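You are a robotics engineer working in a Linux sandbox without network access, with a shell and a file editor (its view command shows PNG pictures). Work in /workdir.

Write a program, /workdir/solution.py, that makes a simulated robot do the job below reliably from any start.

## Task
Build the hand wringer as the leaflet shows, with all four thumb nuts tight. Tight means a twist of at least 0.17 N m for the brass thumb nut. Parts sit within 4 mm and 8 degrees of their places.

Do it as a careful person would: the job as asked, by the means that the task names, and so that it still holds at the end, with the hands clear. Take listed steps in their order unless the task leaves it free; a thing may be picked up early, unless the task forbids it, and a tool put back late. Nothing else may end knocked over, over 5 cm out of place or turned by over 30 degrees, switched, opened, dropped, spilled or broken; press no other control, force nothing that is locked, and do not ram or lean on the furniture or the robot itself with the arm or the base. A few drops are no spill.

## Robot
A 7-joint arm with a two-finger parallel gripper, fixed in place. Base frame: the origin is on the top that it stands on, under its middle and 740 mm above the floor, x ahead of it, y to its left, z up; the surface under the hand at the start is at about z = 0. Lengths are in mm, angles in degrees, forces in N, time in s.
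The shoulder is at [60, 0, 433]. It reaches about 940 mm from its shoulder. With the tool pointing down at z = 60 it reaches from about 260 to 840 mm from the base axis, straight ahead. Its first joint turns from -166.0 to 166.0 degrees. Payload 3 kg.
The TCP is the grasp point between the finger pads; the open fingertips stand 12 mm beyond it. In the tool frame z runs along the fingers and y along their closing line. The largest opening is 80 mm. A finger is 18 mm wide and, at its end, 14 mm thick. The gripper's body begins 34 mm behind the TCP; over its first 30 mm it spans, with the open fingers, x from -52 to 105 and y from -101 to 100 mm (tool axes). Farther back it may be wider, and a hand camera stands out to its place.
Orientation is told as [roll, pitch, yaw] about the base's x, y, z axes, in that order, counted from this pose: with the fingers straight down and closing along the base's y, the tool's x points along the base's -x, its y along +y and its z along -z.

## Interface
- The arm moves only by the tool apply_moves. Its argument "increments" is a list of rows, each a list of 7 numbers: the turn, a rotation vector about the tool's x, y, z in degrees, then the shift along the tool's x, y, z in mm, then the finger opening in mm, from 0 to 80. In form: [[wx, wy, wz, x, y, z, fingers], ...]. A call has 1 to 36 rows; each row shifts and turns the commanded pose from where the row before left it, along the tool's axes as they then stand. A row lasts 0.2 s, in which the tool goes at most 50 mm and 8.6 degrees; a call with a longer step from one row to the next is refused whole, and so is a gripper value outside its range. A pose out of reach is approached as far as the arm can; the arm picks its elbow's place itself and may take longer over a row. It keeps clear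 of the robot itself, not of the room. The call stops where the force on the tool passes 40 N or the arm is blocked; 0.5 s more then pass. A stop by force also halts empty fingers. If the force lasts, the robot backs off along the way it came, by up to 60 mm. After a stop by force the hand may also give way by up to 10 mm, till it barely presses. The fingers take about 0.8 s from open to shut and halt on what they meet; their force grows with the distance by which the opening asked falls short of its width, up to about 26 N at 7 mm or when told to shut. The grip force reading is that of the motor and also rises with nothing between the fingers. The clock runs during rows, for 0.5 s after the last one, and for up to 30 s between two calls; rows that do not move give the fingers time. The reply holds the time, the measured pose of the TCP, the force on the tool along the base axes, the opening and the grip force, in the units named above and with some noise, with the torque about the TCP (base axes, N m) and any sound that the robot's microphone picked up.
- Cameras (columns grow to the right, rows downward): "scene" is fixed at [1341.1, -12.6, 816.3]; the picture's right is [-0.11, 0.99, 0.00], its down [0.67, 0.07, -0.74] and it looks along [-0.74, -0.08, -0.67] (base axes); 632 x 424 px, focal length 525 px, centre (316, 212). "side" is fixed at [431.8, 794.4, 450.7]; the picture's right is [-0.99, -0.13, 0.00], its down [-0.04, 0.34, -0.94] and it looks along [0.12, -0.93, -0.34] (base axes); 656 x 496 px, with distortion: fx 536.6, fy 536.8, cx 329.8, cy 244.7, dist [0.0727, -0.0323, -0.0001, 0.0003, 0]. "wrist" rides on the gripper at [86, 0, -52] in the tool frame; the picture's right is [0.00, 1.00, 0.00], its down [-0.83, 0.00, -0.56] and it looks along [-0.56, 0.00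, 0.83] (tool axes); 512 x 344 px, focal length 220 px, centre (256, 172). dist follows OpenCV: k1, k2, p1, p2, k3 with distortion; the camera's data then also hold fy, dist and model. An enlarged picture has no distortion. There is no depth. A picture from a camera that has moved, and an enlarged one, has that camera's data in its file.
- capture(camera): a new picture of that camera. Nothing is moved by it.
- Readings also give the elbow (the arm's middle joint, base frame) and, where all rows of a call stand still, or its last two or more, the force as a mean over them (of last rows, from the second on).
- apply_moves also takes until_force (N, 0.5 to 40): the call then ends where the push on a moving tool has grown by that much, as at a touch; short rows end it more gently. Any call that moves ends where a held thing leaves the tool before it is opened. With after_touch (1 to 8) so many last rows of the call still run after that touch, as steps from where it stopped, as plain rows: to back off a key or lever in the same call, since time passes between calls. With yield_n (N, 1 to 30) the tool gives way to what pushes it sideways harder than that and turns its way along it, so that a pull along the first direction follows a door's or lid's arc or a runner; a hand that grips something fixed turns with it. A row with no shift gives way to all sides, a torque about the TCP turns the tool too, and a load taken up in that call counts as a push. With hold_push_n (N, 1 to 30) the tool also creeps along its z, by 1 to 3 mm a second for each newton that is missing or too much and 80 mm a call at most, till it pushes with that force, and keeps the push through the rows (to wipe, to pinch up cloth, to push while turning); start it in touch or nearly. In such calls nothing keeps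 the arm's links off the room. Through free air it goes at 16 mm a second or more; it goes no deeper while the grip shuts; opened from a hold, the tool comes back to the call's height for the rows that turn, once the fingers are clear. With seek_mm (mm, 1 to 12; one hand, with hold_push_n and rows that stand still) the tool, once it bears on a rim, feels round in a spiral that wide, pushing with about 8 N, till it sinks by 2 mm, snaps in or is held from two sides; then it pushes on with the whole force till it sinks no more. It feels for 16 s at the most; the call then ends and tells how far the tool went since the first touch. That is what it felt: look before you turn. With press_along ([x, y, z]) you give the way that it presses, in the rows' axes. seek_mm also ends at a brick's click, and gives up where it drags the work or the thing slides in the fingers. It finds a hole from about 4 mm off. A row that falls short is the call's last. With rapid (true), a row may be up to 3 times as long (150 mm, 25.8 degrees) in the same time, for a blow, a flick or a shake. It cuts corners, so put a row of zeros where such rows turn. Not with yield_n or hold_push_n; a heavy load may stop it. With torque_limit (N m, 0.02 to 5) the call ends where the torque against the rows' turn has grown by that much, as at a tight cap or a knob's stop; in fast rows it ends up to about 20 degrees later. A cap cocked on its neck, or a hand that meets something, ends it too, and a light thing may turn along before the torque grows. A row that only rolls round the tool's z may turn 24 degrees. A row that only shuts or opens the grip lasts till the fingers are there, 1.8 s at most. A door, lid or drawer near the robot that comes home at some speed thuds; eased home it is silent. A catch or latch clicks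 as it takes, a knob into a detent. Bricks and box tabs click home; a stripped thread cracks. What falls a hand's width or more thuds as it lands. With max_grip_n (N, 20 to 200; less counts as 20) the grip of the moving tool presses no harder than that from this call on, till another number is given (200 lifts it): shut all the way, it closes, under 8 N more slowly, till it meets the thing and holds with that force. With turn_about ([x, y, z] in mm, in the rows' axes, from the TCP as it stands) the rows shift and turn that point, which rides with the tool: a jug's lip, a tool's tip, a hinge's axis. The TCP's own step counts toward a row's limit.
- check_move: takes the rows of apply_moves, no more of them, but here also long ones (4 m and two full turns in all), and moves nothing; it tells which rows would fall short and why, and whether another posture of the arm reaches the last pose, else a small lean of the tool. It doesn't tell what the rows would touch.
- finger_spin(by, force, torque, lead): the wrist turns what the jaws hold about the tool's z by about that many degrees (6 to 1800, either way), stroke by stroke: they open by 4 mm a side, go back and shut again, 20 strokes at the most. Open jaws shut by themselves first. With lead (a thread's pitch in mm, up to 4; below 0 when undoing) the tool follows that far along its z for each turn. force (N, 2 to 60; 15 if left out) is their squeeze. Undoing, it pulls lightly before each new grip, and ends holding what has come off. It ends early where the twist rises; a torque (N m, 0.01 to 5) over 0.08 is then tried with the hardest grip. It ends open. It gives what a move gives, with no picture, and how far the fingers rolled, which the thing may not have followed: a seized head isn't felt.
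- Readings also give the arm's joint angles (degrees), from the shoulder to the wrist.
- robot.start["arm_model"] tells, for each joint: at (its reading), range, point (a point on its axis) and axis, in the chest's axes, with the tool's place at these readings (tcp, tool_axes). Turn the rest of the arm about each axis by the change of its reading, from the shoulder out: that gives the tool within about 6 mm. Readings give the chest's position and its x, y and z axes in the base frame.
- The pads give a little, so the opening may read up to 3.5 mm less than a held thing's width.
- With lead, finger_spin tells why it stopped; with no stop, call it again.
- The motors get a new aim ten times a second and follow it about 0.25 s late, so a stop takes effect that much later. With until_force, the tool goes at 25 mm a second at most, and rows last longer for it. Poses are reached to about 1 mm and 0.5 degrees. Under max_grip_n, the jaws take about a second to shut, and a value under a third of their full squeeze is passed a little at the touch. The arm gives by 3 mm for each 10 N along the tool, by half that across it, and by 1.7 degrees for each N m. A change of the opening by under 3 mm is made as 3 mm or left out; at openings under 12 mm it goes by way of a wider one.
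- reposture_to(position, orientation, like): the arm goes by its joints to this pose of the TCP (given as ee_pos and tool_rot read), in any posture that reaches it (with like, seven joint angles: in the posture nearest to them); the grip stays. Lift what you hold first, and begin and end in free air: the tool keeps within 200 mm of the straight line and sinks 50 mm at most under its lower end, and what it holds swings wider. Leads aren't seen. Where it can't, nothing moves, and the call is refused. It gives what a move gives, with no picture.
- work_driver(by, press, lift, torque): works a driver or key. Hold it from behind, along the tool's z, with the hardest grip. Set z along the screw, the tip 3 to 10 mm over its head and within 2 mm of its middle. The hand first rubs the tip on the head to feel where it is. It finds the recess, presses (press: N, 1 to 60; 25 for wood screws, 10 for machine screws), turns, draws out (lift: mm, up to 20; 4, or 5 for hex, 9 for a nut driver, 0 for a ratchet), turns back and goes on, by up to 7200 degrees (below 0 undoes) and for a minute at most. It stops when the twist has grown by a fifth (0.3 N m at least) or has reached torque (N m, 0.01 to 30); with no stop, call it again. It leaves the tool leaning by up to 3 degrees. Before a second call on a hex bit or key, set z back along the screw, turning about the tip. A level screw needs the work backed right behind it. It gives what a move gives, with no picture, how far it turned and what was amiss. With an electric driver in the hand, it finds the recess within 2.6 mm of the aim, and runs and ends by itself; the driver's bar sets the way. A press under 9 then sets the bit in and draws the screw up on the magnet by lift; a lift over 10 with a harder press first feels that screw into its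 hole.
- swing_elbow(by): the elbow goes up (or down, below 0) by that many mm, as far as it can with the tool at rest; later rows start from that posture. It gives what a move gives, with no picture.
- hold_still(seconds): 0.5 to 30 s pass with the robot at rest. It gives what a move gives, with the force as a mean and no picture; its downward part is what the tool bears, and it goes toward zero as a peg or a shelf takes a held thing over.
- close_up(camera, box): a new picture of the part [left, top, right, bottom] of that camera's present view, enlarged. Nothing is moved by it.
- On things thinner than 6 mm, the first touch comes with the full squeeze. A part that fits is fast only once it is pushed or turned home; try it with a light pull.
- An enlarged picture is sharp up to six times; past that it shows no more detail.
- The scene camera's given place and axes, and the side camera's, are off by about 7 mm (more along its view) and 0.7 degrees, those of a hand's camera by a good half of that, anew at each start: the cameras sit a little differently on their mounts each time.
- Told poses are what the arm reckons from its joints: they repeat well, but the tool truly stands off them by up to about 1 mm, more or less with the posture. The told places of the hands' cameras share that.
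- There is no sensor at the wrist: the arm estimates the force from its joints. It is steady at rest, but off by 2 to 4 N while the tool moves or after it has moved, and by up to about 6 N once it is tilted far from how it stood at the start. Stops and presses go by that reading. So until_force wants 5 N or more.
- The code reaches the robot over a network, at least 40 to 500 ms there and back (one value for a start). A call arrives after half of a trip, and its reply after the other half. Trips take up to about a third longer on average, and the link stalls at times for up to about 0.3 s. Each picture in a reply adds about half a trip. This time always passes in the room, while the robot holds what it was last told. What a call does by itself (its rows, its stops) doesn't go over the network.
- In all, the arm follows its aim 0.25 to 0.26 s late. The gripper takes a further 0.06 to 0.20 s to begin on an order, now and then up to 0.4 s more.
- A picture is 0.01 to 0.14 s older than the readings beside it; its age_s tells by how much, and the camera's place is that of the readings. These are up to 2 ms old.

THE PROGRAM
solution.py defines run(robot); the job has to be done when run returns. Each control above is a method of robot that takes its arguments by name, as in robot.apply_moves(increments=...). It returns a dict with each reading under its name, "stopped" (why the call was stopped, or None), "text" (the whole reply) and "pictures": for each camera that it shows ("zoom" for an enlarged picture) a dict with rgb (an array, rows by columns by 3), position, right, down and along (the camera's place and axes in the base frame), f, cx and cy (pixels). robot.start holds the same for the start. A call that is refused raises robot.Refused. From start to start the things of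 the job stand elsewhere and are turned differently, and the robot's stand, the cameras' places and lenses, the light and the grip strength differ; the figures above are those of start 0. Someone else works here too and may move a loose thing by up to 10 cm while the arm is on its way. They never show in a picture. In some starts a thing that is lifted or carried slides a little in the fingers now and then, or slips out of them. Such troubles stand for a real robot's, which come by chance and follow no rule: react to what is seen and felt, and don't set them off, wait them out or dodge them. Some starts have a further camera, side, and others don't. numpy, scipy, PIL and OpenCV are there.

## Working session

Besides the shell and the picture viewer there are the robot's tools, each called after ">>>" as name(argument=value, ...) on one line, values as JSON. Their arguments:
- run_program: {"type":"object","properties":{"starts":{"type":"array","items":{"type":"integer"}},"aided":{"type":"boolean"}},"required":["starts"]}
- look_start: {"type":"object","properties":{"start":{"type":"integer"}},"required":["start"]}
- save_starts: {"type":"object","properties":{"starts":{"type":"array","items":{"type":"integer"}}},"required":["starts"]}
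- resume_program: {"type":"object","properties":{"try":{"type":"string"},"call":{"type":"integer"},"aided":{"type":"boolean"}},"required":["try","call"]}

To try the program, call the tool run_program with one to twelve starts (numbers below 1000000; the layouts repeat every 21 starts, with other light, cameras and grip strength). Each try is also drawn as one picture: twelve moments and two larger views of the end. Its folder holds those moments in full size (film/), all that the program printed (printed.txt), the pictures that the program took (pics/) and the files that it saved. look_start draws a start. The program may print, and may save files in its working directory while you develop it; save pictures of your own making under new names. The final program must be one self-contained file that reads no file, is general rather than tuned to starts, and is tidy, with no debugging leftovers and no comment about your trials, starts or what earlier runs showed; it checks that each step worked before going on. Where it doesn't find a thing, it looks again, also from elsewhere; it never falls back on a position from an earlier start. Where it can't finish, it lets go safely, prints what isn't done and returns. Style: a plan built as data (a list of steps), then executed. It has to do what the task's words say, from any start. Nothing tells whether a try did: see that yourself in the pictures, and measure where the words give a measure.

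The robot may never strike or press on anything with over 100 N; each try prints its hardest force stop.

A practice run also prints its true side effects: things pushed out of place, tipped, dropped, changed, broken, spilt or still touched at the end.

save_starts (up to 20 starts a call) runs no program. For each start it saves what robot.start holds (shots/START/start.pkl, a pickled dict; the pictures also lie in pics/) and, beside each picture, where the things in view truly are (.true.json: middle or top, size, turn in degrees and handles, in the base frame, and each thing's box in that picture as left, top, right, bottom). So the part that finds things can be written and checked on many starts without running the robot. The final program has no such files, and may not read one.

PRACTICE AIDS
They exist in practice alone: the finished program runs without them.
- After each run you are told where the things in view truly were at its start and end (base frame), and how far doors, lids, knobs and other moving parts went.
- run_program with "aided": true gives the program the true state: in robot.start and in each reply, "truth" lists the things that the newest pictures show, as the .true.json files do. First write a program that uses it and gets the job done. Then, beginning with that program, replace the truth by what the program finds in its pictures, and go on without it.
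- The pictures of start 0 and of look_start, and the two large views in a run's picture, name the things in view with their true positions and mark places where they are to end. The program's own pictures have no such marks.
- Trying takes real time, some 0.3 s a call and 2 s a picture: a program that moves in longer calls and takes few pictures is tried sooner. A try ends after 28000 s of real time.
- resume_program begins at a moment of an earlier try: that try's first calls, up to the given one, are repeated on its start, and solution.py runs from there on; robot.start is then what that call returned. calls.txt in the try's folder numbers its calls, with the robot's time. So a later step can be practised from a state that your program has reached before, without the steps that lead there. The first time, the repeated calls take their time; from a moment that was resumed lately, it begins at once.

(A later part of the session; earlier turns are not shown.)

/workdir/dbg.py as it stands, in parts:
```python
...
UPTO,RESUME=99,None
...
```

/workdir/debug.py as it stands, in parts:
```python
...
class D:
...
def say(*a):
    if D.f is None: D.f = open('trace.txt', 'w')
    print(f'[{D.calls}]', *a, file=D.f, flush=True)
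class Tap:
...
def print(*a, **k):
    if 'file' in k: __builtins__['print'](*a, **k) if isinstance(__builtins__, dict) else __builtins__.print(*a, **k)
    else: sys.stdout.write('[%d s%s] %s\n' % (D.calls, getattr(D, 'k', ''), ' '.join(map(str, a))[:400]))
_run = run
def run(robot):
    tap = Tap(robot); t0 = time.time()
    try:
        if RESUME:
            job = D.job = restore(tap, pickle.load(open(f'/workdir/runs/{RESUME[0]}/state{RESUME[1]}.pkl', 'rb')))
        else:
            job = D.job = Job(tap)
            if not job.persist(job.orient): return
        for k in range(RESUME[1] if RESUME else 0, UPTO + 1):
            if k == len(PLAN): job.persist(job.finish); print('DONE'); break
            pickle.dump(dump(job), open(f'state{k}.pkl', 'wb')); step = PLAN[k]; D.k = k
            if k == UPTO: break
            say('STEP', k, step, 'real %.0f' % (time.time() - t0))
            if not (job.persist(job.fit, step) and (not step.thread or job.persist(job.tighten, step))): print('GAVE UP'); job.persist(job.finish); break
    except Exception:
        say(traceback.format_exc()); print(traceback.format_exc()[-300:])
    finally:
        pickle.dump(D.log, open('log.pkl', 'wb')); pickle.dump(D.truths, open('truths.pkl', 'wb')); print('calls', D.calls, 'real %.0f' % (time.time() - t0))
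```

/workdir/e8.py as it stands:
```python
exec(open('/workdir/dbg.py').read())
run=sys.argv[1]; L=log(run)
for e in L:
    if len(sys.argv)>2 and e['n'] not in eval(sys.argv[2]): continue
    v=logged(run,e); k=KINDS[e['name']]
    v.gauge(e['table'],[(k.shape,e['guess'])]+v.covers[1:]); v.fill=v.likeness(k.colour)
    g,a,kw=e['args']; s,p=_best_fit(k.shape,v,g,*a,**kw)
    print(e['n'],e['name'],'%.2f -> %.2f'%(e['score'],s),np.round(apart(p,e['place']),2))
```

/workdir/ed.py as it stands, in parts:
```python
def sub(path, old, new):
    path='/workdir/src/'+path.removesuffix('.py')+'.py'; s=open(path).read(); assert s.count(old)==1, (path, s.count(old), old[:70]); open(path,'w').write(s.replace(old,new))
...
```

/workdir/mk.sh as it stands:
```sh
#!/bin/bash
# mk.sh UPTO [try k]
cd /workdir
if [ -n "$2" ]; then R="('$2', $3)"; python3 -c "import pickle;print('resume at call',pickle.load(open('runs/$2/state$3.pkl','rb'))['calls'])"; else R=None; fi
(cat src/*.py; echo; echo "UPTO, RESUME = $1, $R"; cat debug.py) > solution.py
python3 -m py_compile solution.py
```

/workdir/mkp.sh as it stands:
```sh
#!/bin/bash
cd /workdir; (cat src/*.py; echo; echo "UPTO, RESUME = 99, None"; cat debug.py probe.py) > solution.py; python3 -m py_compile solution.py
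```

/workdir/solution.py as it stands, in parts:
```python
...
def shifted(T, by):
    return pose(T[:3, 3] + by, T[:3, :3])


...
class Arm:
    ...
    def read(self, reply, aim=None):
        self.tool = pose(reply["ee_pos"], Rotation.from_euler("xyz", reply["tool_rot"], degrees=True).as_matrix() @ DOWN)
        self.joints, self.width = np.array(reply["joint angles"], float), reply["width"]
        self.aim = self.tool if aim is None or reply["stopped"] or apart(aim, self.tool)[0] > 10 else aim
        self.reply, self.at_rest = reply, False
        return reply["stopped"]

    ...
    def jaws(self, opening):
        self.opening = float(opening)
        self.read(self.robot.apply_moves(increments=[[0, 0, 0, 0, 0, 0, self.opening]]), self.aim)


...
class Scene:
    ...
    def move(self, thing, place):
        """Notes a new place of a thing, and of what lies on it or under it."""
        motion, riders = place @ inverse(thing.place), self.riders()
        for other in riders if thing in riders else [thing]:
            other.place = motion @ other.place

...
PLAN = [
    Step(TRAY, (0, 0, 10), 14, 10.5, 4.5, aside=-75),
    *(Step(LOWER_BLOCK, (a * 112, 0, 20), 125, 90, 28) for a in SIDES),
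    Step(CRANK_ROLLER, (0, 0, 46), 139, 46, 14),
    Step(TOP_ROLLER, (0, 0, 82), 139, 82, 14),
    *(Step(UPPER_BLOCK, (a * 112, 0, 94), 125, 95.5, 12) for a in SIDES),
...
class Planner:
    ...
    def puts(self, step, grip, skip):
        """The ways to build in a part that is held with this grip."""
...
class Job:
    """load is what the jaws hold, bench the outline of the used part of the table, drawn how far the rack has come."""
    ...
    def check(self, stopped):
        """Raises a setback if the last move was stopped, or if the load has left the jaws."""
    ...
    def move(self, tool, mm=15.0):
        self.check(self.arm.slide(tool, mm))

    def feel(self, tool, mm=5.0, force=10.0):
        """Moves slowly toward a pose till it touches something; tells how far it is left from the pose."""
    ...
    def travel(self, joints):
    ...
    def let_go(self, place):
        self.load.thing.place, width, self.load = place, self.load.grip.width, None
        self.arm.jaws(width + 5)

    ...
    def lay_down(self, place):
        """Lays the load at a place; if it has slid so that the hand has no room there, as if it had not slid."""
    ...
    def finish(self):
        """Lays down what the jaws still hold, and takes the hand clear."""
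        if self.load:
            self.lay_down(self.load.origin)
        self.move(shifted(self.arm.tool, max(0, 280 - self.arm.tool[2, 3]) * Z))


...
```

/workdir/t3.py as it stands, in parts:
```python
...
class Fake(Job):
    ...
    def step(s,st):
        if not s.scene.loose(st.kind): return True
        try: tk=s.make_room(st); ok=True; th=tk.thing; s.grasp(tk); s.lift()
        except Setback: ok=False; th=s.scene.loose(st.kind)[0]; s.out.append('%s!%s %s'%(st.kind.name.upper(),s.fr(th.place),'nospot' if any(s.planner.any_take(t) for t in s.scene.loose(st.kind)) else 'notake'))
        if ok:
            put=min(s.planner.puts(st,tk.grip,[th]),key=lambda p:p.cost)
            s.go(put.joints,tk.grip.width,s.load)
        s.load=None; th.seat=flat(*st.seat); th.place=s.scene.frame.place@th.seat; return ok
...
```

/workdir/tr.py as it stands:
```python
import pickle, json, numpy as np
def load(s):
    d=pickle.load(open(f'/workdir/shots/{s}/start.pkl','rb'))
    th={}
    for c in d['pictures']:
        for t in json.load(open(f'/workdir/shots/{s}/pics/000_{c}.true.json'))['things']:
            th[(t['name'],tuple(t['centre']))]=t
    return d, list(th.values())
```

View /workdir/v/m.png

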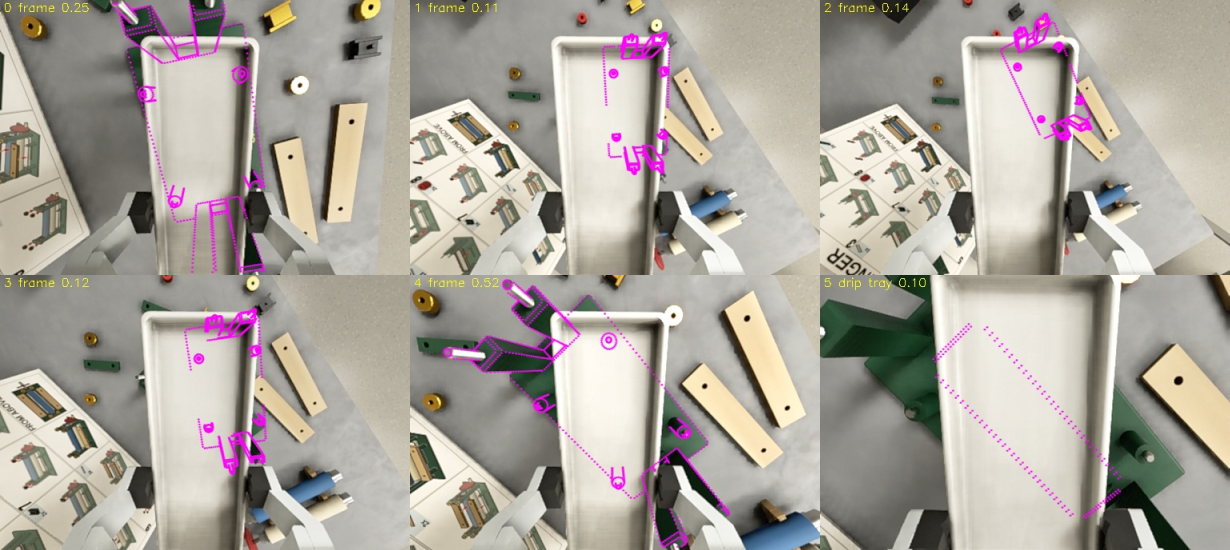

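```bash
cd /workdir; cp -r src src_bak8; cat ed.py; python3 - <<'E'
from ed import *
sub('70_job','''        """Lays down what the jaws still hold, and takes the hand clear."""
        if self.load:
            self.lay_down(self.load.origin)
        self.move(''','''        """Lays what the jaws still hold back, or else down where it is, and takes the hand clear."""
        if self.load:
            with contextlib.suppress(Setback):
                self.lay_down(self.load.origin)
        if self.load:
            self.feel(shifted(self.arm.tool, -self.arm.tool[2, 3] * Z), 3, 7)
            self.let_go(self.load.thing.place)
        self.move(''')
s=open('debug.py').read()
s=s.replace('''_run = run
''','''INJECT = float(os.environ.get('INJ', INJ))
_lift, _tighten = Job.lift, Job.tighten
D.drops = collections.Counter()
def lift(self):
    _lift(self)
    if not INJECT or D.drops[D.k] or D.rng.random() > INJECT: return
    D.drops[D.k] += 1; arm, rng = self.arm, D.rng
    up = rng.choice([0, 10, 30, 60, 100]); side = np.r_[rng.normal(size=2), 0]
    over = rng.random() < 0.15 and self.load.grip in PLAN[D.k].kind.grips
    if over:
        put = min(self.planner.puts(PLAN[D.k], self.load.grip, [self.load.thing]), key=lambda p: p.cost, default=None)
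        if put: self.travel(put.joints); self.move(shifted(arm.tool, 12 * side)); up = 0
    if up: self.move(shifted(arm.tool, up * Z))
    w = arm.width + 3.5; step = arm.tool[:3, :3].T @ (side * (0 if up == 0 else 2.5) + 6 * Z); rv = rng.normal(size=3) * (1.0 if up else 0.3)
    rows = [[*rv.tolist(), *step.tolist(), o] for o in (0, w, w + 1, w + 1, w + 1)] + [[0, 0, 0, 0, 0, 0, 0]] * 3
    say('INJECT', self.load.thing.kind.name, 'up', up, 'over', over); print('inject', self.load.thing.kind.name, up, 'over' * bool(over))
    arm.read(self.robot.apply_moves(increments=rows))
    if arm.width > 3: arm.jaws(w + 5); arm.jaws(0)
    arm.jaws(0); self.check(None)
Job.lift = lift
def tighten(self, step):
    if not INJECT: return _tighten(self, step)
Job.tighten = tighten
_run = run
''').replace('''    tap = Tap(robot); t0 = time.time()
''','''    tap = Tap(robot); t0 = time.time(); D.rng = np.random.default_rng(int(robot.start['pictures']['wrist']['rgb'].sum()) if robot.start.get('pictures', {}).get('wrist') else 0)
''')
open('debug.py','w').write(s)
s=open('mk.sh').read().replace('echo "UPTO, RESUME = $1, $R"','echo "UPTO, RESUME, INJ = $1, $R, ${INJ:-0}"'); open('mk.sh','w').write(s)
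s=open('mkp.sh').read().replace('UPTO, RESUME = 99, None','UPTO, RESUME, INJ = 99, None, 0'); open('mkp.sh','w').write(s)
E
cat dbg.py | head -20; ./mk.sh 17; grep -n "UPTO, RESUME" solution.py *.py | head
```

```text
def sub(path, old, new):
    path='/workdir/src/'+path.removesuffix('.py')+'.py'; s=open(path).read(); assert s.count(old)==1, (path, s.count(old), old[:70]); open(path,'w').write(s.replace(old,new))
def span(path, first, until, new):
    path='/workdir/src/'+path.removesuffix('.py')+'.py'; s=open(path).read(); assert s.count(first)==1,(path,s.count(first),first); a=s.index(first); b=s.index(until,a+1) if until else len(s); open(path,'w').write(s[:a]+new+s[b:])
exec(open('/workdir/dev.py').read())
UPTO,RESUME=99,None
import os
os.makedirs('/workdir/v',exist_ok=True); os.chdir('/workdir/v')
exec(open('/workdir/debug.py').read())
def say(*a): print(*a)
def state(run,k):
    D.job=restore(None,pickle.load(open(f'/workdir/runs/{run}/state{k}.pkl','rb'))); return D.job
def log(run): return pickle.load(open(f'/workdir/runs/{run}/log.pkl','rb'))
def logged(run,e):
    v=View(pic(run,e['pic']+offset(run))); v.told=e['told']; v.camera=e['camera']
    v.covers=[(hand_shape(round(e['width']),False) if n=='hand' else KINDS[n].shape,p) for n,p in e['covers']]; return v

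import functools
@functools.cache
def offset(run):
    e=next(e for e in log(run) if e['pic'] is not None)
    return next(o for o in range(4) if np.allclose(pic(run,e['pic']+o)['position'],e['told'][:3,3],atol=0.02))
solution.py:2269:UPTO, RESUME, INJ = 17, None, 0
solution.py:2269:UPTO, RESUME, INJ = 17, None, 0
```

```bash
cd /workdir; sed -i 's/UPTO,RESUME=99,None/UPTO,RESUME,INJ=99,None,0/' dbg.py; grep -n "UPTO" t3.py t2.py x1.py e8.py
```

```text
(no output)
```

>>> run_program(starts=[1,3,6,9,12,13,23,25,26,28,29,31], aided=true)

```text
start 1: the program ran to its end; ended at 1490 s after 746 calls; force stops 0; side effects: none; picture: runs/048_start1/film.png
truly, at the start (base frame, mm): wringer frame middle [524.0, 206.0, 75.0], turned 178.0 degrees; drip tray middle [133.0, 321.0, 7.0], turned -83.0 degrees; crank roller middle [839.0, 275.0, 40.0], turned -94.0 degrees; top roller middle [769.0, 309.0, 40.0], turned -94.0 degrees; lower block middle [372.0, 423.0, 7.0], turned 178.0 degrees; upper block middle [311.0, 328.0, 11.0], turned 160.0 degrees; rubber buffer middle [199.0, 303.0, 8.0], turned 154.0 degrees; cheek yoke middle [250.0, 257.0, 5.0], turned -93.0 degrees; feed board middle [580.0, 412.0, 5.0], turned -179.0 degrees; lower block middle [312.0, 385.0, 7.0], turned 156.0 degrees; upper block middle [262.0, 323.0, 11.0], turned -171.0 degrees; rubber buffer middle [223.0, 345.0, 8.0], turned 177.0 degrees; cheek yoke middle [335.0, 193.0, 5.0], turned -91.0 degrees; feed board middle [602.0, 336.0, 5.0], turned -178.0 degrees; brass thumb nut middle [374.0, 57.0, 7.0], turned 180.0 degrees; brass thumb nut middle [228.0, 173.0, 7.0], turned 168.0 degrees
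truly, at the end (base frame, mm): wringer frame middle [524.0, 205.0, 75.0], turned 178.0 degrees; drip tray middle [523.0, 205.0, 17.0], turned 178.0 degrees; crank roller middle [495.0, 205.0, 46.0], turned 178.0 degrees; top roller middle [523.0, 205.0, 82.0], turned 178.0 degrees; lower block middle [411.0, 208.0, 27.0], turned 178.0 degrees; upper block middle [411.0, 208.0, 105.0], turned 178.0 degrees; rubber buffer middle [411.0, 208.0, 115.0], turned 123.0 degrees; cheek yoke middle [635.0, 201.0, 130.0], turned 179.0 degrees; feed board middle [522.0, 151.0, 53.0], turned -2.0 degrees; lower block middle [636.0, 202.0, 27.0], turned 178.0 degrees; upper block middle [635.0, 202.0, 105.0], turned 178.0 degrees; rubber buffer middle [635.0, 201.0, 115.0], turned -155.0 degrees; cheek yoke middle [411.0, 207.0, 130.0], turned -1.0 degrees; feed board middle [525.0, 259.0, 53.0], turned 178.0 degrees; brass thumb nut middle [635.0, 177.0, 142.0], turned 174.0 degrees; brass thumb nut middle [411.0, 183.0, 142.0], turned -115.0 degrees
[239 s5] Setback: the upper block is no longer where it lay.
[674 s15] Setback: the feed board has slipped out of the jaws.
[746 s16] DONE
[746 s16] calls 746 real 2033

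start 3: the program ran to its end; ended at 950 s after 498 calls; force stops 0; side effects: none; picture: runs/048_start3/film.png
truly, at the start (base frame, mm): wringer frame middle [472.0, 164.0, 75.0], turned 176.0 degrees; drip tray middle [98.0, 281.0, 7.0], turned -79.0 degrees; crank roller middle [798.0, 149.0, 40.0], turned -79.0 degrees; top roller middle [722.0, 163.0, 40.0], turned -79.0 degrees; lower block middle [309.0, 334.0, 7.0], turned -169.0 degrees; upper block middle [305.0, 261.0, 11.0], turned -169.0 degrees; rubber buffer middle [190.0, 383.0, 8.0], turned 180.0 degrees; cheek yoke middle [221.0, 210.0, 5.0], turned -89.0 degrees; feed board middle [559.0, 384.0, 5.0], turned -178.0 degrees; lower block middle [248.0, 353.0, 7.0], turned -161.0 degrees; upper block middle [220.0, 294.0, 11.0], turned 157.0 degrees; rubber buffer middle [173.0, 273.0, 8.0], turned -180.0 degrees; cheek yoke middle [216.0, 152.0, 5.0], turned -81.0 degrees; feed board middle [568.0, 309.0, 5.0], turned 170.0 degrees; brass thumb nut middle [298.0, 173.0, 7.0], turned 157.0 degrees; brass thumb nut middle [271.0, 58.0, 7.0], turned -170.0 degrees
truly, at the end (base frame, mm): wringer frame middle [472.0, 164.0, 75.0], turned 176.0 degrees; drip tray middle [471.0, 165.0, 17.0], turned -4.0 degrees; crank roller middle [443.0, 167.0, 47.0], turned 176.0 degrees; top roller middle [472.0, 164.0, 83.0], turned -4.0 degrees; lower block middle [584.0, 156.0, 27.0], turned 176.0 degrees; upper block middle [306.0, 287.0, 11.0], turned 175.0 degrees; rubber buffer middle [190.0, 383.0, 8.0], turned 180.0 degrees; cheek yoke middle [221.0, 210.0, 5.0], turned -89.0 degrees; feed board middle [559.0, 384.0, 5.0], turned -178.0 degrees; lower block middle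 [361.0, 173.0, 27.0], turned 176.0 degrees; upper block middle [584.0, 156.0, 105.0], turned 176.0 degrees; rubber buffer middle [173.0, 273.0, 8.0], turned -180.0 degrees; cheek yoke middle [216.0, 152.0, 5.0], turned -81.0 degrees; feed board middle [568.0, 309.0, 5.0], turned 170.0 degrees; brass thumb nut middle [343.0, 55.0, 7.0], turned -162.0 degrees; brass thumb nut middle [271.0, 58.0, 7.0], turned -170.0 degrees
[303 s6] Setback: the upper block has slid in the jaws.
[324 s6] Setback: the upper block has slid in the jaws.
[345 s6] Setback: the upper block has slid in the jaws.
[366 s6] Setback: the upper block has slid in the jaws.
[387 s6] Setback: the upper block has slid in the jaws.
[408 s6] Setback: the upper block has slid in the jaws.
[429 s6] Setback: the upper block has slid in the jaws.
[450 s6] Setback: the upper block has slid in the jaws.
[471 s6] Setback: the upper block has slid in the jaws.
[491 s6] Setback: the upper block has slid in the jaws.
[491 s6] GAVE UP
[498 s6] calls 498 real 1150

start 6: the program ran to its end; ended at 1039 s after 556 calls; force stops 2, the hardest at 40 N; side effects: none; picture: runs/048_start6/film.png
truly, at the start (base frame, mm): wringer frame middle [517.0, -85.0, 75.0], turned -179.0 degrees; drip tray middle [180.0, -123.0, 7.0], turned -80.0 degrees; crank roller middle [881.0, -106.0, 40.0], turned -99.0 degrees; top roller middle [815.0, -67.0, 40.0], turned -99.0 degrees; lower block middle [386.0, 32.0, 7.0], turned -163.0 degrees; upper block middle [441.0, 137.0, 11.0], turned 178.0 degrees; rubber buffer middle [181.0, 22.0, 8.0], turned 169.0 degrees; cheek yoke middle [317.0, -29.0, 5.0], turned -61.0 degrees; feed board middle [603.0, 114.0, 5.0], turned 174.0 degrees; lower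 block middle [335.0, 129.0, 7.0], turned 170.0 degrees; upper block middle [275.0, 94.0, 11.0], turned 175.0 degrees; rubber buffer middle [281.0, 24.0, 8.0], turned 174.0 degrees; cheek yoke middle [295.0, -94.0, 5.0], turned -100.0 degrees; feed board middle [640.0, 41.0, 5.0], turned -174.0 degrees; brass thumb nut middle [345.0, -267.0, 7.0], turned 168.0 degrees; brass thumb nut middle [263.0, -171.0, 7.0], turned 156.0 degrees
truly, at the end (base frame, mm): wringer frame middle [517.0, -85.0, 75.0], turned -179.0 degrees; drip tray middle [518.0, -84.0, 17.0], turned 1.0 degrees; crank roller middle [488.0, -85.0, 46.0], turned -179.0 degrees; top roller middle [518.0, -85.0, 82.0], turned -179.0 degrees; lower block middle [629.0, -83.0, 27.0], turned -179.0 degrees; upper block middle [630.0, -83.0, 105.0], turned -179.0 degrees; rubber buffer middle [334.0, 135.0, 9.0], turned 112.0 degrees; cheek yoke middle [317.0, -29.0, 5.0], turned -61.0 degrees; feed board middle [603.0, 114.0, 5.0], turned 174.0 degrees; lower block middle [405.0, -87.0, 27.0], turned -179.0 degrees; upper block middle [406.0, -86.0, 105.0], turned 1.0 degrees; rubber buffer middle [630.0, -82.0, 115.0], turned 53.0 degrees; cheek yoke middle [311.0, -195.0, 5.0], turned -44.0 degrees; feed board middle [640.0, 41.0, 5.0], turned -174.0 degrees; brass thumb nut middle [345.0, -267.0, 7.0], turned 168.0 degrees; brass thumb nut middle [263.0, -171.0, 7.0], turned 156.0 degrees
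[395 s8] Setback: the rubber buffer has slipped out of the jaws.
[417 s8] Setback: the arm was stopped: it found no way there; nothing moved.
[433 s8] Setback: the arm was stopped: it found no way there; nothing moved.
[448 s8] Setback: the arm was stopped: it found no way there; nothing moved.
[464 s8] Setback: the arm was stopped: it found no way there; nothing moved.
[480 s8] Setback: the arm was stopped: it found no way there; nothing moved.
[496 s8] Setback: the rubber buffer has slipped out of the jaws.
[518 s8] Setback: the arm was stopped: it found no way there; nothing moved.
[534 s8] Setback: the arm was stopped: it found no way there; nothing moved.
[550 s8] Setback: the arm was stopped: it found no way there; nothing moved.
[550 s8] GAVE UP
[556 s8] calls 556 real 1224

start 9: the program ran to its end; ended at 1881 s after 986 calls; force stops 0; side effects: none; picture: runs/048_start9/film.png
truly, at the start (base frame, mm): wringer frame middle [539.0, -217.0, 75.0], turned 130.0 degrees; drip tray middle [257.0, 42.0, 7.0], turned -116.0 degrees; crank roller middle [779.0, -488.0, 40.0], turned -118.0 degrees; top roller middle [729.0, -429.0, 40.0], turned -118.0 degrees; lower block middle [536.0, 26.0, 7.0], turned 135.0 degrees; upper block middle [462.0, -50.0, 11.0], turned 127.0 degrees; rubber buffer middle [435.0, 160.0, 8.0], turned 111.0 degrees; cheek yoke middle [401.0, -9.0, 5.0], turned -141.0 degrees; feed board middle [703.0, -127.0, 5.0], turned 137.0 degrees; lower block middle [461.0, 91.0, 7.0], turned 116.0 degrees; upper block middle [500.0, 51.0, 11.0], turned 138.0 degrees; rubber buffer middle [389.0, 108.0, 8.0], turned 111.0 degrees; cheek yoke middle [364.0, -81.0, 5.0], turned -149.0 degrees; feed board middle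 [671.0, -177.0, 5.0], turned 135.0 degrees; brass thumb nut middle [376.0, -230.0, 7.0], turned 157.0 degrees; brass thumb nut middle [304.0, -108.0, 7.0], turned 144.0 degrees
truly, at the end (base frame, mm): wringer frame middle [538.0, -217.0, 75.0], turned 130.0 degrees; drip tray middle [537.0, -217.0, 17.0], turned 130.0 degrees; crank roller middle [520.0, -196.0, 46.0], turned 130.0 degrees; top roller middle [538.0, -217.0, 82.0], turned 130.0 degrees; lower block middle [467.0, -131.0, 27.0], turned 130.0 degrees; upper block middle [467.0, -131.0, 105.0], turned -51.0 degrees; rubber buffer middle [467.0, -131.0, 115.0], turned 61.0 degrees; cheek yoke middle [611.0, -302.0, 130.0], turned -50.0 degrees; feed board middle [497.0, -251.0, 53.0], turned 130.0 degrees; lower block middle [611.0, -303.0, 27.0], turned 130.0 degrees; upper block middle [611.0, -303.0, 105.0], turned 130.0 degrees; rubber buffer middle [610.0, -303.0, 115.0], turned 133.0 degrees; cheek yoke middle [466.0, -132.0, 130.0], turned 130.0 degrees; feed board middle [579.0, -182.0, 53.0], turned 130.0 degrees; brass thumb nut middle [486.0, -115.0, 142.0], turned 109.0 degrees; brass thumb nut middle [591.0, -319.0, 142.0], turned 177.0 degrees
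[61 s0] Setback: the drip tray has slipped out of the jaws.
[82 s0] Setback: the drip tray has slipped out of the jaws.
[199 s3] Setback: the upper block has slipped out of the jaws.
[319 s5] Setback: the jaws have not closed on the upper block.
[520 s11] Setback: the thumb nut has slipped out of the jaws.
[591 s11] Setback: the thumb nut has slipped out of the jaws.
[672 s11] Setback: the nut is not yet tight.
[823 s14] Setback: the thumb nut has slipped out of the jaws.
[932 s16] Setback: the feed board has slipped out of the jaws.
[986 s16] DONE
[986 s16] calls 986 real 2518

start 12: the program ran to its end; ended at 846 s after 480 calls; force stops 0; side effects: none; picture: runs/048_start12/film.png
truly, at the start (base frame, mm): wringer frame middle [439.0, -237.0, 75.0], turned 125.0 degrees; drip tray middle [256.0, 130.0, 7.0], turned -118.0 degrees; crank roller middle [776.0, -416.0, 40.0], turned -133.0 degrees; top roller middle [742.0, -346.0, 40.0], turned -133.0 degrees; lower block middle [444.0, -3.0, 7.0], turned 136.0 degrees; upper block middle [389.0, 13.0, 11.0], turned 161.0 degrees; rubber buffer middle [409.0, 86.0, 8.0], turned 126.0 degrees; cheek yoke middle [310.0, -7.0, 5.0], turned -114.0 degrees; feed board middle [658.0, -131.0, 5.0], turned 124.0 degrees; lower block middle [469.0, 82.0, 7.0], turned 130.0 degrees; upper block middle [344.0, 44.0, 11.0], turned 122.0 degrees; rubber buffer middle [335.0, 96.0, 8.0], turned 145.0 degrees; cheek yoke middle [256.0, -22.0, 5.0], turned -140.0 degrees; feed board middle [600.0, -177.0, 5.0], turned 135.0 degrees; brass thumb nut middle [219.0, -141.0, 7.0], turned 164.0 degrees; brass thumb nut middle [294.0, -95.0, 7.0], turned 115.0 degrees
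truly, at the end (base frame, mm): wringer frame middle [439.0, -237.0, 75.0], turned 125.0 degrees; drip tray middle [440.0, -236.0, 17.0], turned 125.0 degrees; crank roller middle [423.0, -213.0, 46.0], turned 124.0 degrees; top roller middle [439.0, -236.0, 82.0], turned 125.0 degrees; lower block middle [503.0, -329.0, 27.0], turned 125.0 degrees; upper block middle [504.0, -329.0, 105.0], turned 125.0 degrees; rubber buffer middle [409.0, 86.0, 8.0], turned 126.0 degrees; cheek yoke middle [310.0, -7.0, 5.0], turned -114.0 degrees; feed board middle [658.0, -131.0, 5.0], turned 124.0 degrees; lower block middle [376.0, -144.0, 27.0], turned 125.0 degrees; upper block middle [383.0, 55.0, 11.0], turned 109.0 degrees; rubber buffer middle [335.0, 96.0, 8.0], turned 145.0 degrees; cheek yoke middle [256.0, -22.0, 5.0], turned -140.0 degrees; feed board middle [600.0, -177.0, 5.0], turned 135.0 degrees; brass thumb nut middle [219.0, -141.0, 7.0], turned 164.0 degrees; brass thumb nut middle [294.0, -95.0, 7.0], turned 115.0 degrees
[273 s6] Setback: the upper block has slipped out of the jaws.
[300 s6] Setback: the upper block has slid in the jaws.
[316 s6] Setback: the upper block has slipped out of the jaws.
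[339 s6] Setback: the upper block has slipped out of the jaws.
[367 s6] Setback: the upper block has slid in the jaws.
[388 s6] Setback: the upper block has slid in the jaws.
[409 s6] Setback: the upper block has slid in the jaws.
[429 s6] Setback: the upper block has slid in the jaws.
[450 s6] Setback: the upper block has slid in the jaws.
[471 s6] Setback: the upper block has slid in the jaws.
[471 s6] GAVE UP
[480 s6] calls 480 real 1090

start 13: the program ran to its end; ended at 1475 s after 761 calls; force stops 0; side effects: none; picture: runs/048_start13/film.png
truly, at the start (base frame, mm): wringer frame middle [574.0, -268.0, 75.0], turned 131.0 degrees; drip tray middle [243.0, 91.0, 7.0], turned -148.0 degrees; crank roller middle [796.0, -449.0, 40.0], turned -120.0 degrees; top roller middle [748.0, -389.0, 40.0], turned -120.0 degrees; lower block middle [559.0, 62.0, 7.0], turned 100.0 degrees; upper block middle [336.0, -51.0, 11.0], turned 99.0 degrees; rubber buffer middle [426.0, 163.0, 8.0], turned 127.0 degrees; cheek yoke middle [414.0, -44.0, 5.0], turned -112.0 degrees; feed board middle [744.0, -125.0, 5.0], turned 134.0 degrees; lower block middle [533.0, -6.0, 7.0], turned 152.0 degrees; upper block middle [468.0, 83.0, 11.0], turned 147.0 degrees; rubber buffer middle [406.0, 44.0, 8.0], turned 127.0 degrees; cheek yoke middle [351.0, -219.0, 5.0], turned -141.0 degrees; feed board middle [659.0, -160.0, 5.0], turned 135.0 degrees; brass thumb nut middle [309.0, -140.0, 7.0], turned 154.0 degrees; brass thumb nut middle [347.0, 24.0, 7.0], turned 131.0 degrees
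truly, at the end (base frame, mm): wringer frame middle [573.0, -268.0, 75.0], turned 131.0 degrees; drip tray middle [574.0, -268.0, 17.0], turned 130.0 degrees; crank roller middle [555.0, -247.0, 46.0], turned 131.0 degrees; top roller middle [573.0, -268.0, 82.0], turned 131.0 degrees; lower block middle [501.0, -183.0, 27.0], turned 130.0 degrees; upper block middle [500.0, -183.0, 105.0], turned 131.0 degrees; rubber buffer middle [646.0, -354.0, 115.0], turned 154.0 degrees; cheek yoke middle [646.0, -353.0, 130.0], turned -49.0 degrees; feed board middle [533.0, -303.0, 53.0], turned -49.0 degrees; lower block middle [647.0, -353.0, 27.0], turned 131.0 degrees; upper block middle [647.0, -353.0, 105.0], turned 131.0 degrees; rubber buffer middle [500.0, -183.0, 115.0], turned 81.0 degrees; cheek yoke middle [500.0, -183.0, 130.0], turned -50.0 degrees; feed board middle [615.0, -233.0, 53.0], turned 130.0 degrees; brass thumb nut middle [628.0, -369.0, 142.0], turned -173.0 degrees; brass thumb nut middle [481.0, -199.0, 142.0], turned 113.0 degrees
[174 s3] Setback: the crank roller has to be taken another way.
[436 s11] Setback: the thumb nut has slipped out of the jaws.
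[690 s15] Setback: the feed board has slipped out of the jaws.
[761 s16] DONE
[761 s16] calls 761 real 2103

start 23: the program ran to its end; ended at 1360 s after 707 calls; force stops 0; side effects: none; picture: runs/048_start23/film.png
truly, at the start (base frame, mm): wringer frame middle [476.0, 167.0, 75.0], turned -173.0 degrees; drip tray middle [76.0, 277.0, 7.0], turned -106.0 degrees; crank roller middle [789.0, 153.0, 40.0], turned -75.0 degrees; top roller middle [712.0, 162.0, 40.0], turned -75.0 degrees; lower block middle [343.0, 387.0, 7.0], turned -158.0 degrees; upper block middle [286.0, 319.0, 11.0], turned -161.0 degrees; rubber buffer middle [272.0, 391.0, 8.0], turned 178.0 degrees; cheek yoke middle [267.0, 217.0, 5.0], turned -80.0 degrees; feed board middle [521.0, 372.0, 5.0], turned -172.0 degrees; lower block middle [219.0, 388.0, 7.0], turned 175.0 degrees; upper block middle [229.0, 295.0, 11.0], turned -156.0 degrees; rubber buffer middle [176.0, 351.0, 8.0], turned 177.0 degrees; cheek yoke middle [222.0, 156.0, 5.0], turned -102.0 degrees; feed board middle [550.0, 299.0, 5.0], turned 180.0 degrees; brass thumb nut middle [290.0, 75.0, 7.0], turned -165.0 degrees; brass thumb nut middle [191.0, 213.0, 7.0], turned 165.0 degrees
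truly, at the end (base frame, mm): wringer frame middle [476.0, 167.0, 75.0], turned -173.0 degrees; drip tray middle [475.0, 167.0, 17.0], turned -173.0 degrees; crank roller middle [448.0, 163.0, 46.0], turned -173.0 degrees; top roller middle [476.0, 167.0, 82.0], turned 7.0 degrees; lower block middle [587.0, 181.0, 27.0], turned -173.0 degrees; upper block middle [587.0, 181.0, 105.0], turned -173.0 degrees; rubber buffer middle [365.0, 153.0, 115.0], turned 141.0 degrees; cheek yoke middle [587.0, 181.0, 130.0], turned -173.0 degrees; feed board middle [483.0, 113.0, 53.0], turned -172.0 degrees; lower block middle [365.0, 153.0, 27.0], turned -173.0 degrees; upper block middle [365.0, 153.0, 105.0], turned -173.0 degrees; rubber buffer middle [587.0, 181.0, 115.0], turned -161.0 degrees; cheek yoke middle [365.0, 153.0, 130.0], turned 7.0 degrees; feed board middle [469.0, 220.0, 53.0], turned -173.0 degrees; brass thumb nut middle [368.0, 128.0, 142.0], turned -70.0 degrees; brass thumb nut middle [590.0, 156.0, 142.0], turned 86.0 degrees
[273 s6] Setback: the upper block has slid in the jaws.
[707 s16] DONE
[707 s16] calls 707 real 1979

start 25: the program ran to its end; ended at 1694 s after 819 calls; force stops 0; side effects: none; picture: runs/048_start25/film.png
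truly, at the start (base frame, mm): wringer frame middle [496.0, -270.0, 75.0], turned 142.0 degrees; drip tray middle [214.0, 83.0, 7.0], turned -133.0 degrees; crank roller middle [706.0, -459.0, 40.0], turned -143.0 degrees; top roller middle [686.0, -384.0, 40.0], turned -143.0 degrees; lower block middle [476.0, 58.0, 7.0], turned 111.0 degrees; upper block middle [415.0, 21.0, 11.0], turned 120.0 degrees; rubber buffer middle [339.0, 130.0, 8.0], turned 148.0 degrees; cheek yoke middle [363.0, -40.0, 5.0], turned -138.0 degrees; feed board middle [687.0, -143.0, 5.0], turned 134.0 degrees; lower block middle [291.0, 55.0, 7.0], turned 142.0 degrees; upper block middle [392.0, 92.0, 11.0], turned 141.0 degrees; rubber buffer middle [316.0, 8.0, 8.0], turned 147.0 degrees; cheek yoke middle [306.0, -62.0, 5.0], turned -167.0 degrees; feed board middle [603.0, -183.0, 5.0], turned 131.0 degrees; brass thumb nut middle [279.0, -144.0, 7.0], turned 112.0 degrees; brass thumb nut middle [258.0, -202.0, 7.0], turned 106.0 degrees
truly, at the end (base frame, mm): wringer frame middle [496.0, -270.0, 75.0], turned 142.0 degrees; drip tray middle [495.0, -270.0, 17.0], turned 142.0 degrees; crank roller middle [474.0, -253.0, 46.0], turned 142.0 degrees; top roller middle [497.0, -270.0, 82.0], turned 142.0 degrees; lower block middle [585.0, -339.0, 27.0], turned 142.0 degrees; upper block middle [407.0, -201.0, 105.0], turned 142.0 degrees; rubber buffer middle [585.0, -339.0, 115.0], turned 108.0 degrees; cheek yoke middle [584.0, -339.0, 130.0], turned 142.0 degrees; feed board middle [528.0, -227.0, 53.0], turned 142.0 degrees; lower block middle [407.0, -201.0, 27.0], turned -38.0 degrees; upper block middle [585.0, -339.0, 105.0], turned 142.0 degrees; rubber buffer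 middle [408.0, -201.0, 115.0], turned -117.0 degrees; cheek yoke middle [408.0, -201.0, 130.0], turned -38.0 degrees; feed board middle [463.0, -312.0, 53.0], turned 142.0 degrees; brass thumb nut middle [569.0, -358.0, 142.0], turned 153.0 degrees; brass thumb nut middle [392.0, -221.0, 142.0], turned 42.0 degrees
[192 s3] Setback: the frame is no longer where it stood.
[199 s3] Setback: the frame is no longer where it stood.
[232 s3] Setback: the frame is no longer where it stood.
[239 s3] Setback: the frame is no longer where it stood.
[252 s3] Setback: there is no free way for the arm.
[253 s3] Setback: there is no free way for the arm.
[296 s4] Setback: something is in the way of the jaws at the top roller.
[368 s6] Setback: the jaws have not closed on the upper block.
[819 s16] DONE
[819 s16] calls 819 real 2229

start 26: the program ran to its end; ended at 1432 s after 704 calls; force stops 0; side effects: none; picture: runs/048_start26/film.png
truly, at the start (base frame, mm): wringer frame middle [530.0, -250.0, 75.0], turned 122.0 degrees; drip tray middle [244.0, 76.0, 7.0], turned -115.0 degrees; crank roller middle [807.0, -414.0, 40.0], turned -133.0 degrees; top roller middle [774.0, -344.0, 40.0], turned -133.0 degrees; lower block middle [584.0, 26.0, 7.0], turned 126.0 degrees; upper block middle [536.0, 38.0, 11.0], turned 136.0 degrees; rubber buffer middle [471.0, -3.0, 8.0], turned 161.0 degrees; cheek yoke middle [394.0, -5.0, 5.0], turned -133.0 degrees; feed board middle [743.0, -162.0, 5.0], turned 131.0 degrees; lower block middle [514.0, 95.0, 7.0], turned 128.0 degrees; upper block middle [459.0, -60.0, 11.0], turned 143.0 degrees; rubber buffer middle [452.0, 41.0, 8.0], turned 105.0 degrees; cheek yoke middle [347.0, -35.0, 5.0],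 turned -106.0 degrees; feed board middle [700.0, -210.0, 5.0], turned 134.0 degrees; brass thumb nut middle [348.0, -136.0, 7.0], turned 170.0 degrees; brass thumb nut middle [267.0, -85.0, 7.0], turned 141.0 degrees
truly, at the end (base frame, mm): wringer frame middle [530.0, -250.0, 75.0], turned 122.0 degrees; drip tray middle [529.0, -250.0, 17.0], turned 122.0 degrees; crank roller middle [515.0, -227.0, 46.0], turned 122.0 degrees; top roller middle [529.0, -250.0, 82.0], turned -58.0 degrees; lower block middle [472.0, -156.0, 27.0], turned 122.0 degrees; upper block middle [589.0, -345.0, 105.0], turned 122.0 degrees; rubber buffer middle [470.0, -155.0, 115.0], turned 134.0 degrees; cheek yoke middle [471.0, -156.0, 130.0], turned 122.0 degrees; feed board middle [485.0, -279.0, 53.0], turned 122.0 degrees; lower block middle [589.0, -346.0, 27.0], turned 122.0 degrees; upper block middle [470.0, -155.0, 105.0], turned 122.0 degrees; rubber buffer middle [588.0, -346.0, 115.0], turned 77.0 degrees; cheek yoke middle [589.0, -346.0, 130.0], turned -58.0 degrees; feed board middle [576.0, -222.0, 53.0], turned -58.0 degrees; brass thumb nut middle [568.0, -359.0, 142.0], turned 137.0 degrees; brass thumb nut middle [450.0, -168.0, 142.0], turned 153.0 degrees
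[704 s16] DONE
[704 s16] calls 704 real 1997

start 28: the program ran to its end; ended at 1742 s after 846 calls; force stops 1, the hardest at 59 N; side effects: none; picture: runs/048_start28/film.png
truly, at the start (base frame, mm): wringer frame middle [541.0, -265.0, 75.0], turned 149.0 degrees; drip tray middle [242.0, 63.0, 7.0], turned -142.0 degrees; crank roller middle [763.0, -509.0, 40.0], turned -128.0 degrees; top roller middle [724.0, -443.0, 40.0], turned -128.0 degrees; lower block middle [530.0, 52.0, 7.0], turned 150.0 degrees; upper block middle [550.0, -71.0, 11.0], turned 128.0 degrees; rubber buffer middle [454.0, 57.0, 8.0], turned 132.0 degrees; cheek yoke middle [421.0, -30.0, 5.0], turned -144.0 degrees; feed board middle [742.0, -135.0, 5.0], turned 134.0 degrees; lower block middle [503.0, 122.0, 7.0], turned 122.0 degrees; upper block middle [364.0, 47.0, 11.0], turned 122.0 degrees; rubber buffer middle [449.0, 124.0, 8.0], turned 131.0 degrees; cheek yoke middle [371.0, -70.0, 5.0], turned -109.0 degrees; feed board middle [719.0, -233.0, 5.0], turned 139.0 degrees; brass thumb nut middle [358.0, -179.0, 7.0], turned 149.0 degrees; brass thumb nut middle [299.0, -11.0, 7.0], turned 170.0 degrees
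truly, at the end (base frame, mm): wringer frame middle [540.0, -266.0, 75.0], turned 148.0 degrees; drip tray middle [541.0, -265.0, 17.0], turned 149.0 degrees; crank roller middle [516.0, -250.0, 46.0], turned 148.0 degrees; top roller middle [541.0, -265.0, 82.0], turned -32.0 degrees; lower block middle [445.0, -207.0, 27.0], turned 148.0 degrees; upper block middle [446.0, -207.0, 105.0], turned 148.0 degrees; rubber buffer middle [636.0, -325.0, 115.0], turned 176.0 degrees; cheek yoke middle [636.0, -326.0, 130.0], turned 149.0 degrees; feed board middle [512.0, -311.0, 53.0], turned 148.0 degrees; lower block middle [636.0, -325.0, 27.0], turned 148.0 degrees; upper block middle [636.0, -325.0, 105.0], turned 148.0 degrees; rubber buffer middle [446.0, -207.0, 115.0], turned 84.0 degrees; cheek yoke middle [445.0, -206.0, 130.0], turned 148.0 degrees; feed board middle [568.0, -220.0, 53.0], turned 148.0 degrees; brass thumb nut middle [623.0, -346.0, 142.0], turned 126.0 degrees; brass thumb nut middle [432.0, -228.0, 142.0], turned 149.0 degrees
[69 s0] Setback: the drip tray has slid in the jaws.
[190 s3] Setback: the crank roller has slid in the jaws.
[276 s5] Setback: the upper block has slipped out of the jaws.
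[360 s5] Setback: the upper block has slipped out of the jaws.
[846 s16] DONE
[846 s16] calls 846 real 2279

start 29: the program ran to its end; ended at 1234 s after 720 calls; force stops 1, the hardest at 40 N; side effects: none; picture: runs/048_start29/film.png
truly, at the start (base frame, mm): wringer frame middle [556.0, -265.0, 75.0], turned 134.0 degrees; drip tray middle [249.0, 47.0, 7.0], turned -128.0 degrees; crank roller middle [757.0, -487.0, 40.0], turned -144.0 degrees; top roller middle [737.0, -413.0, 40.0], turned -144.0 degrees; lower block middle [532.0, 33.0, 7.0], turned 127.0 degrees; upper block middle [559.0, -90.0, 11.0], turned 171.0 degrees; rubber buffer middle [461.0, -29.0, 8.0], turned 137.0 degrees; cheek yoke middle [383.0, -11.0, 5.0], turned -113.0 degrees; feed board middle [740.0, -150.0, 5.0], turned 133.0 degrees; lower block middle [467.0, 95.0, 7.0], turned 140.0 degrees; upper block middle [427.0, -132.0, 11.0], turned 102.0 degrees; rubber buffer middle [387.0, 124.0, 8.0], turned 104.0 degrees; cheek yoke middle [375.0, -82.0, 5.0], turned -143.0 degrees; feed board middle [707.0, -229.0, 5.0], turned 128.0 degrees; brass thumb nut middle [377.0, -162.0, 7.0], turned 132.0 degrees; brass thumb nut middle [333.0, -128.0, 7.0], turned 160.0 degrees
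truly, at the end (base frame, mm): wringer frame middle [556.0, -266.0, 75.0], turned 134.0 degrees; drip tray middle [557.0, -266.0, 17.0], turned 134.0 degrees; crank roller middle [535.0, -245.0, 46.0], turned 134.0 degrees; top roller middle [556.0, -266.0, 82.0], turned -46.0 degrees; lower block middle [477.0, -185.0, 27.0], turned 134.0 degrees; upper block middle [634.0, -346.0, 105.0], turned 134.0 degrees; rubber buffer middle [634.0, -346.0, 115.0], turned 106.0 degrees; cheek yoke middle [477.0, -186.0, 130.0], turned -45.0 degrees; feed board middle [517.0, -303.0, 53.0], turned 134.0 degrees; lower block middle [634.0, -346.0, 27.0], turned 134.0 degrees; upper block middle [477.0, -186.0, 105.0], turned -46.0 degrees; rubber buffer middle [477.0, -186.0, 115.0], turned 58.0 degrees; cheek yoke middle [635.0, -346.0, 130.0], turned 135.0 degrees; feed board middle [594.0, -228.0, 53.0], turned 134.0 degrees; brass thumb nut middle [652.0, -328.0, 142.0], turned 116.0 degrees; brass thumb nut middle [460.0, -203.0, 142.0], turned 145.0 degrees
[187 s3] Setback: the crank roller has to be taken another way.
[720 s16] DONE
[720 s16] calls 720 real 1833

start 31: the program ran to its end; ended at 1155 s after 682 calls; force stops 0; side effects: none; picture: runs/048_start31/film.png
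truly, at the start (base frame, mm): wringer frame middle [536.0, 163.0, 75.0], turned -168.0 degrees; drip tray middle [102.0, 287.0, 7.0], turned -97.0 degrees; crank roller middle [799.0, 191.0, 40.0], turned -97.0 degrees; top roller middle [731.0, 228.0, 40.0], turned -97.0 degrees; lower block middle [343.0, 380.0, 7.0], turned -168.0 degrees; upper block middle [258.0, 252.0, 11.0], turned 166.0 degrees; rubber buffer middle [285.0, 390.0, 8.0], turned 148.0 degrees; cheek yoke middle [192.0, 208.0, 5.0], turned -90.0 degrees; feed board middle [528.0, 381.0, 5.0], turned 174.0 degrees; lower block middle [277.0, 337.0, 7.0], turned 159.0 degrees; upper block middle [212.0, 292.0, 11.0], turned 175.0 degrees; rubber buffer middle [206.0, 336.0, 8.0], turned -163.0 degrees; cheek yoke middle [332.0, 185.0, 5.0], turned -69.0 degrees; feed board middle [553.0, 305.0, 5.0], turned -178.0 degrees; brass thumb nut middle [298.0, 114.0, 7.0], turned -168.0 degrees; brass thumb nut middle [195.0, 166.0, 7.0], turned 166.0 degrees
truly, at the end (base frame, mm): wringer frame middle [536.0, 163.0, 75.0], turned -168.0 degrees; drip tray middle [537.0, 162.0, 17.0], turned -168.0 degrees; crank roller middle [509.0, 157.0, 46.0], turned -168.0 degrees; top roller middle [537.0, 163.0, 82.0], turned -168.0 degrees; lower block middle [426.0, 139.0, 27.0], turned -168.0 degrees; upper block middle [427.0, 140.0, 105.0], turned -168.0 degrees; rubber buffer middle [428.0, 140.0, 115.0], turned 101.0 degrees; cheek yoke middle [428.0, 139.0, 130.0], turned 12.0 degrees; feed board middle [526.0, 216.0, 53.0], turned -168.0 degrees; lower block middle [646.0, 186.0, 27.0], turned -168.0 degrees; upper block middle [646.0, 186.0, 105.0], turned -168.0 degrees; rubber buffer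 middle [646.0, 186.0, 115.0], turned -168.0 degrees; cheek yoke middle [646.0, 186.0, 130.0], turned -168.0 degrees; feed board middle [547.0, 110.0, 53.0], turned -168.0 degrees; brass thumb nut middle [651.0, 161.0, 142.0], turned -161.0 degrees; brass thumb nut middle [432.0, 115.0, 142.0], turned -173.0 degrees
[682 s16] DONE
[682 s16] calls 682 real 1707
```

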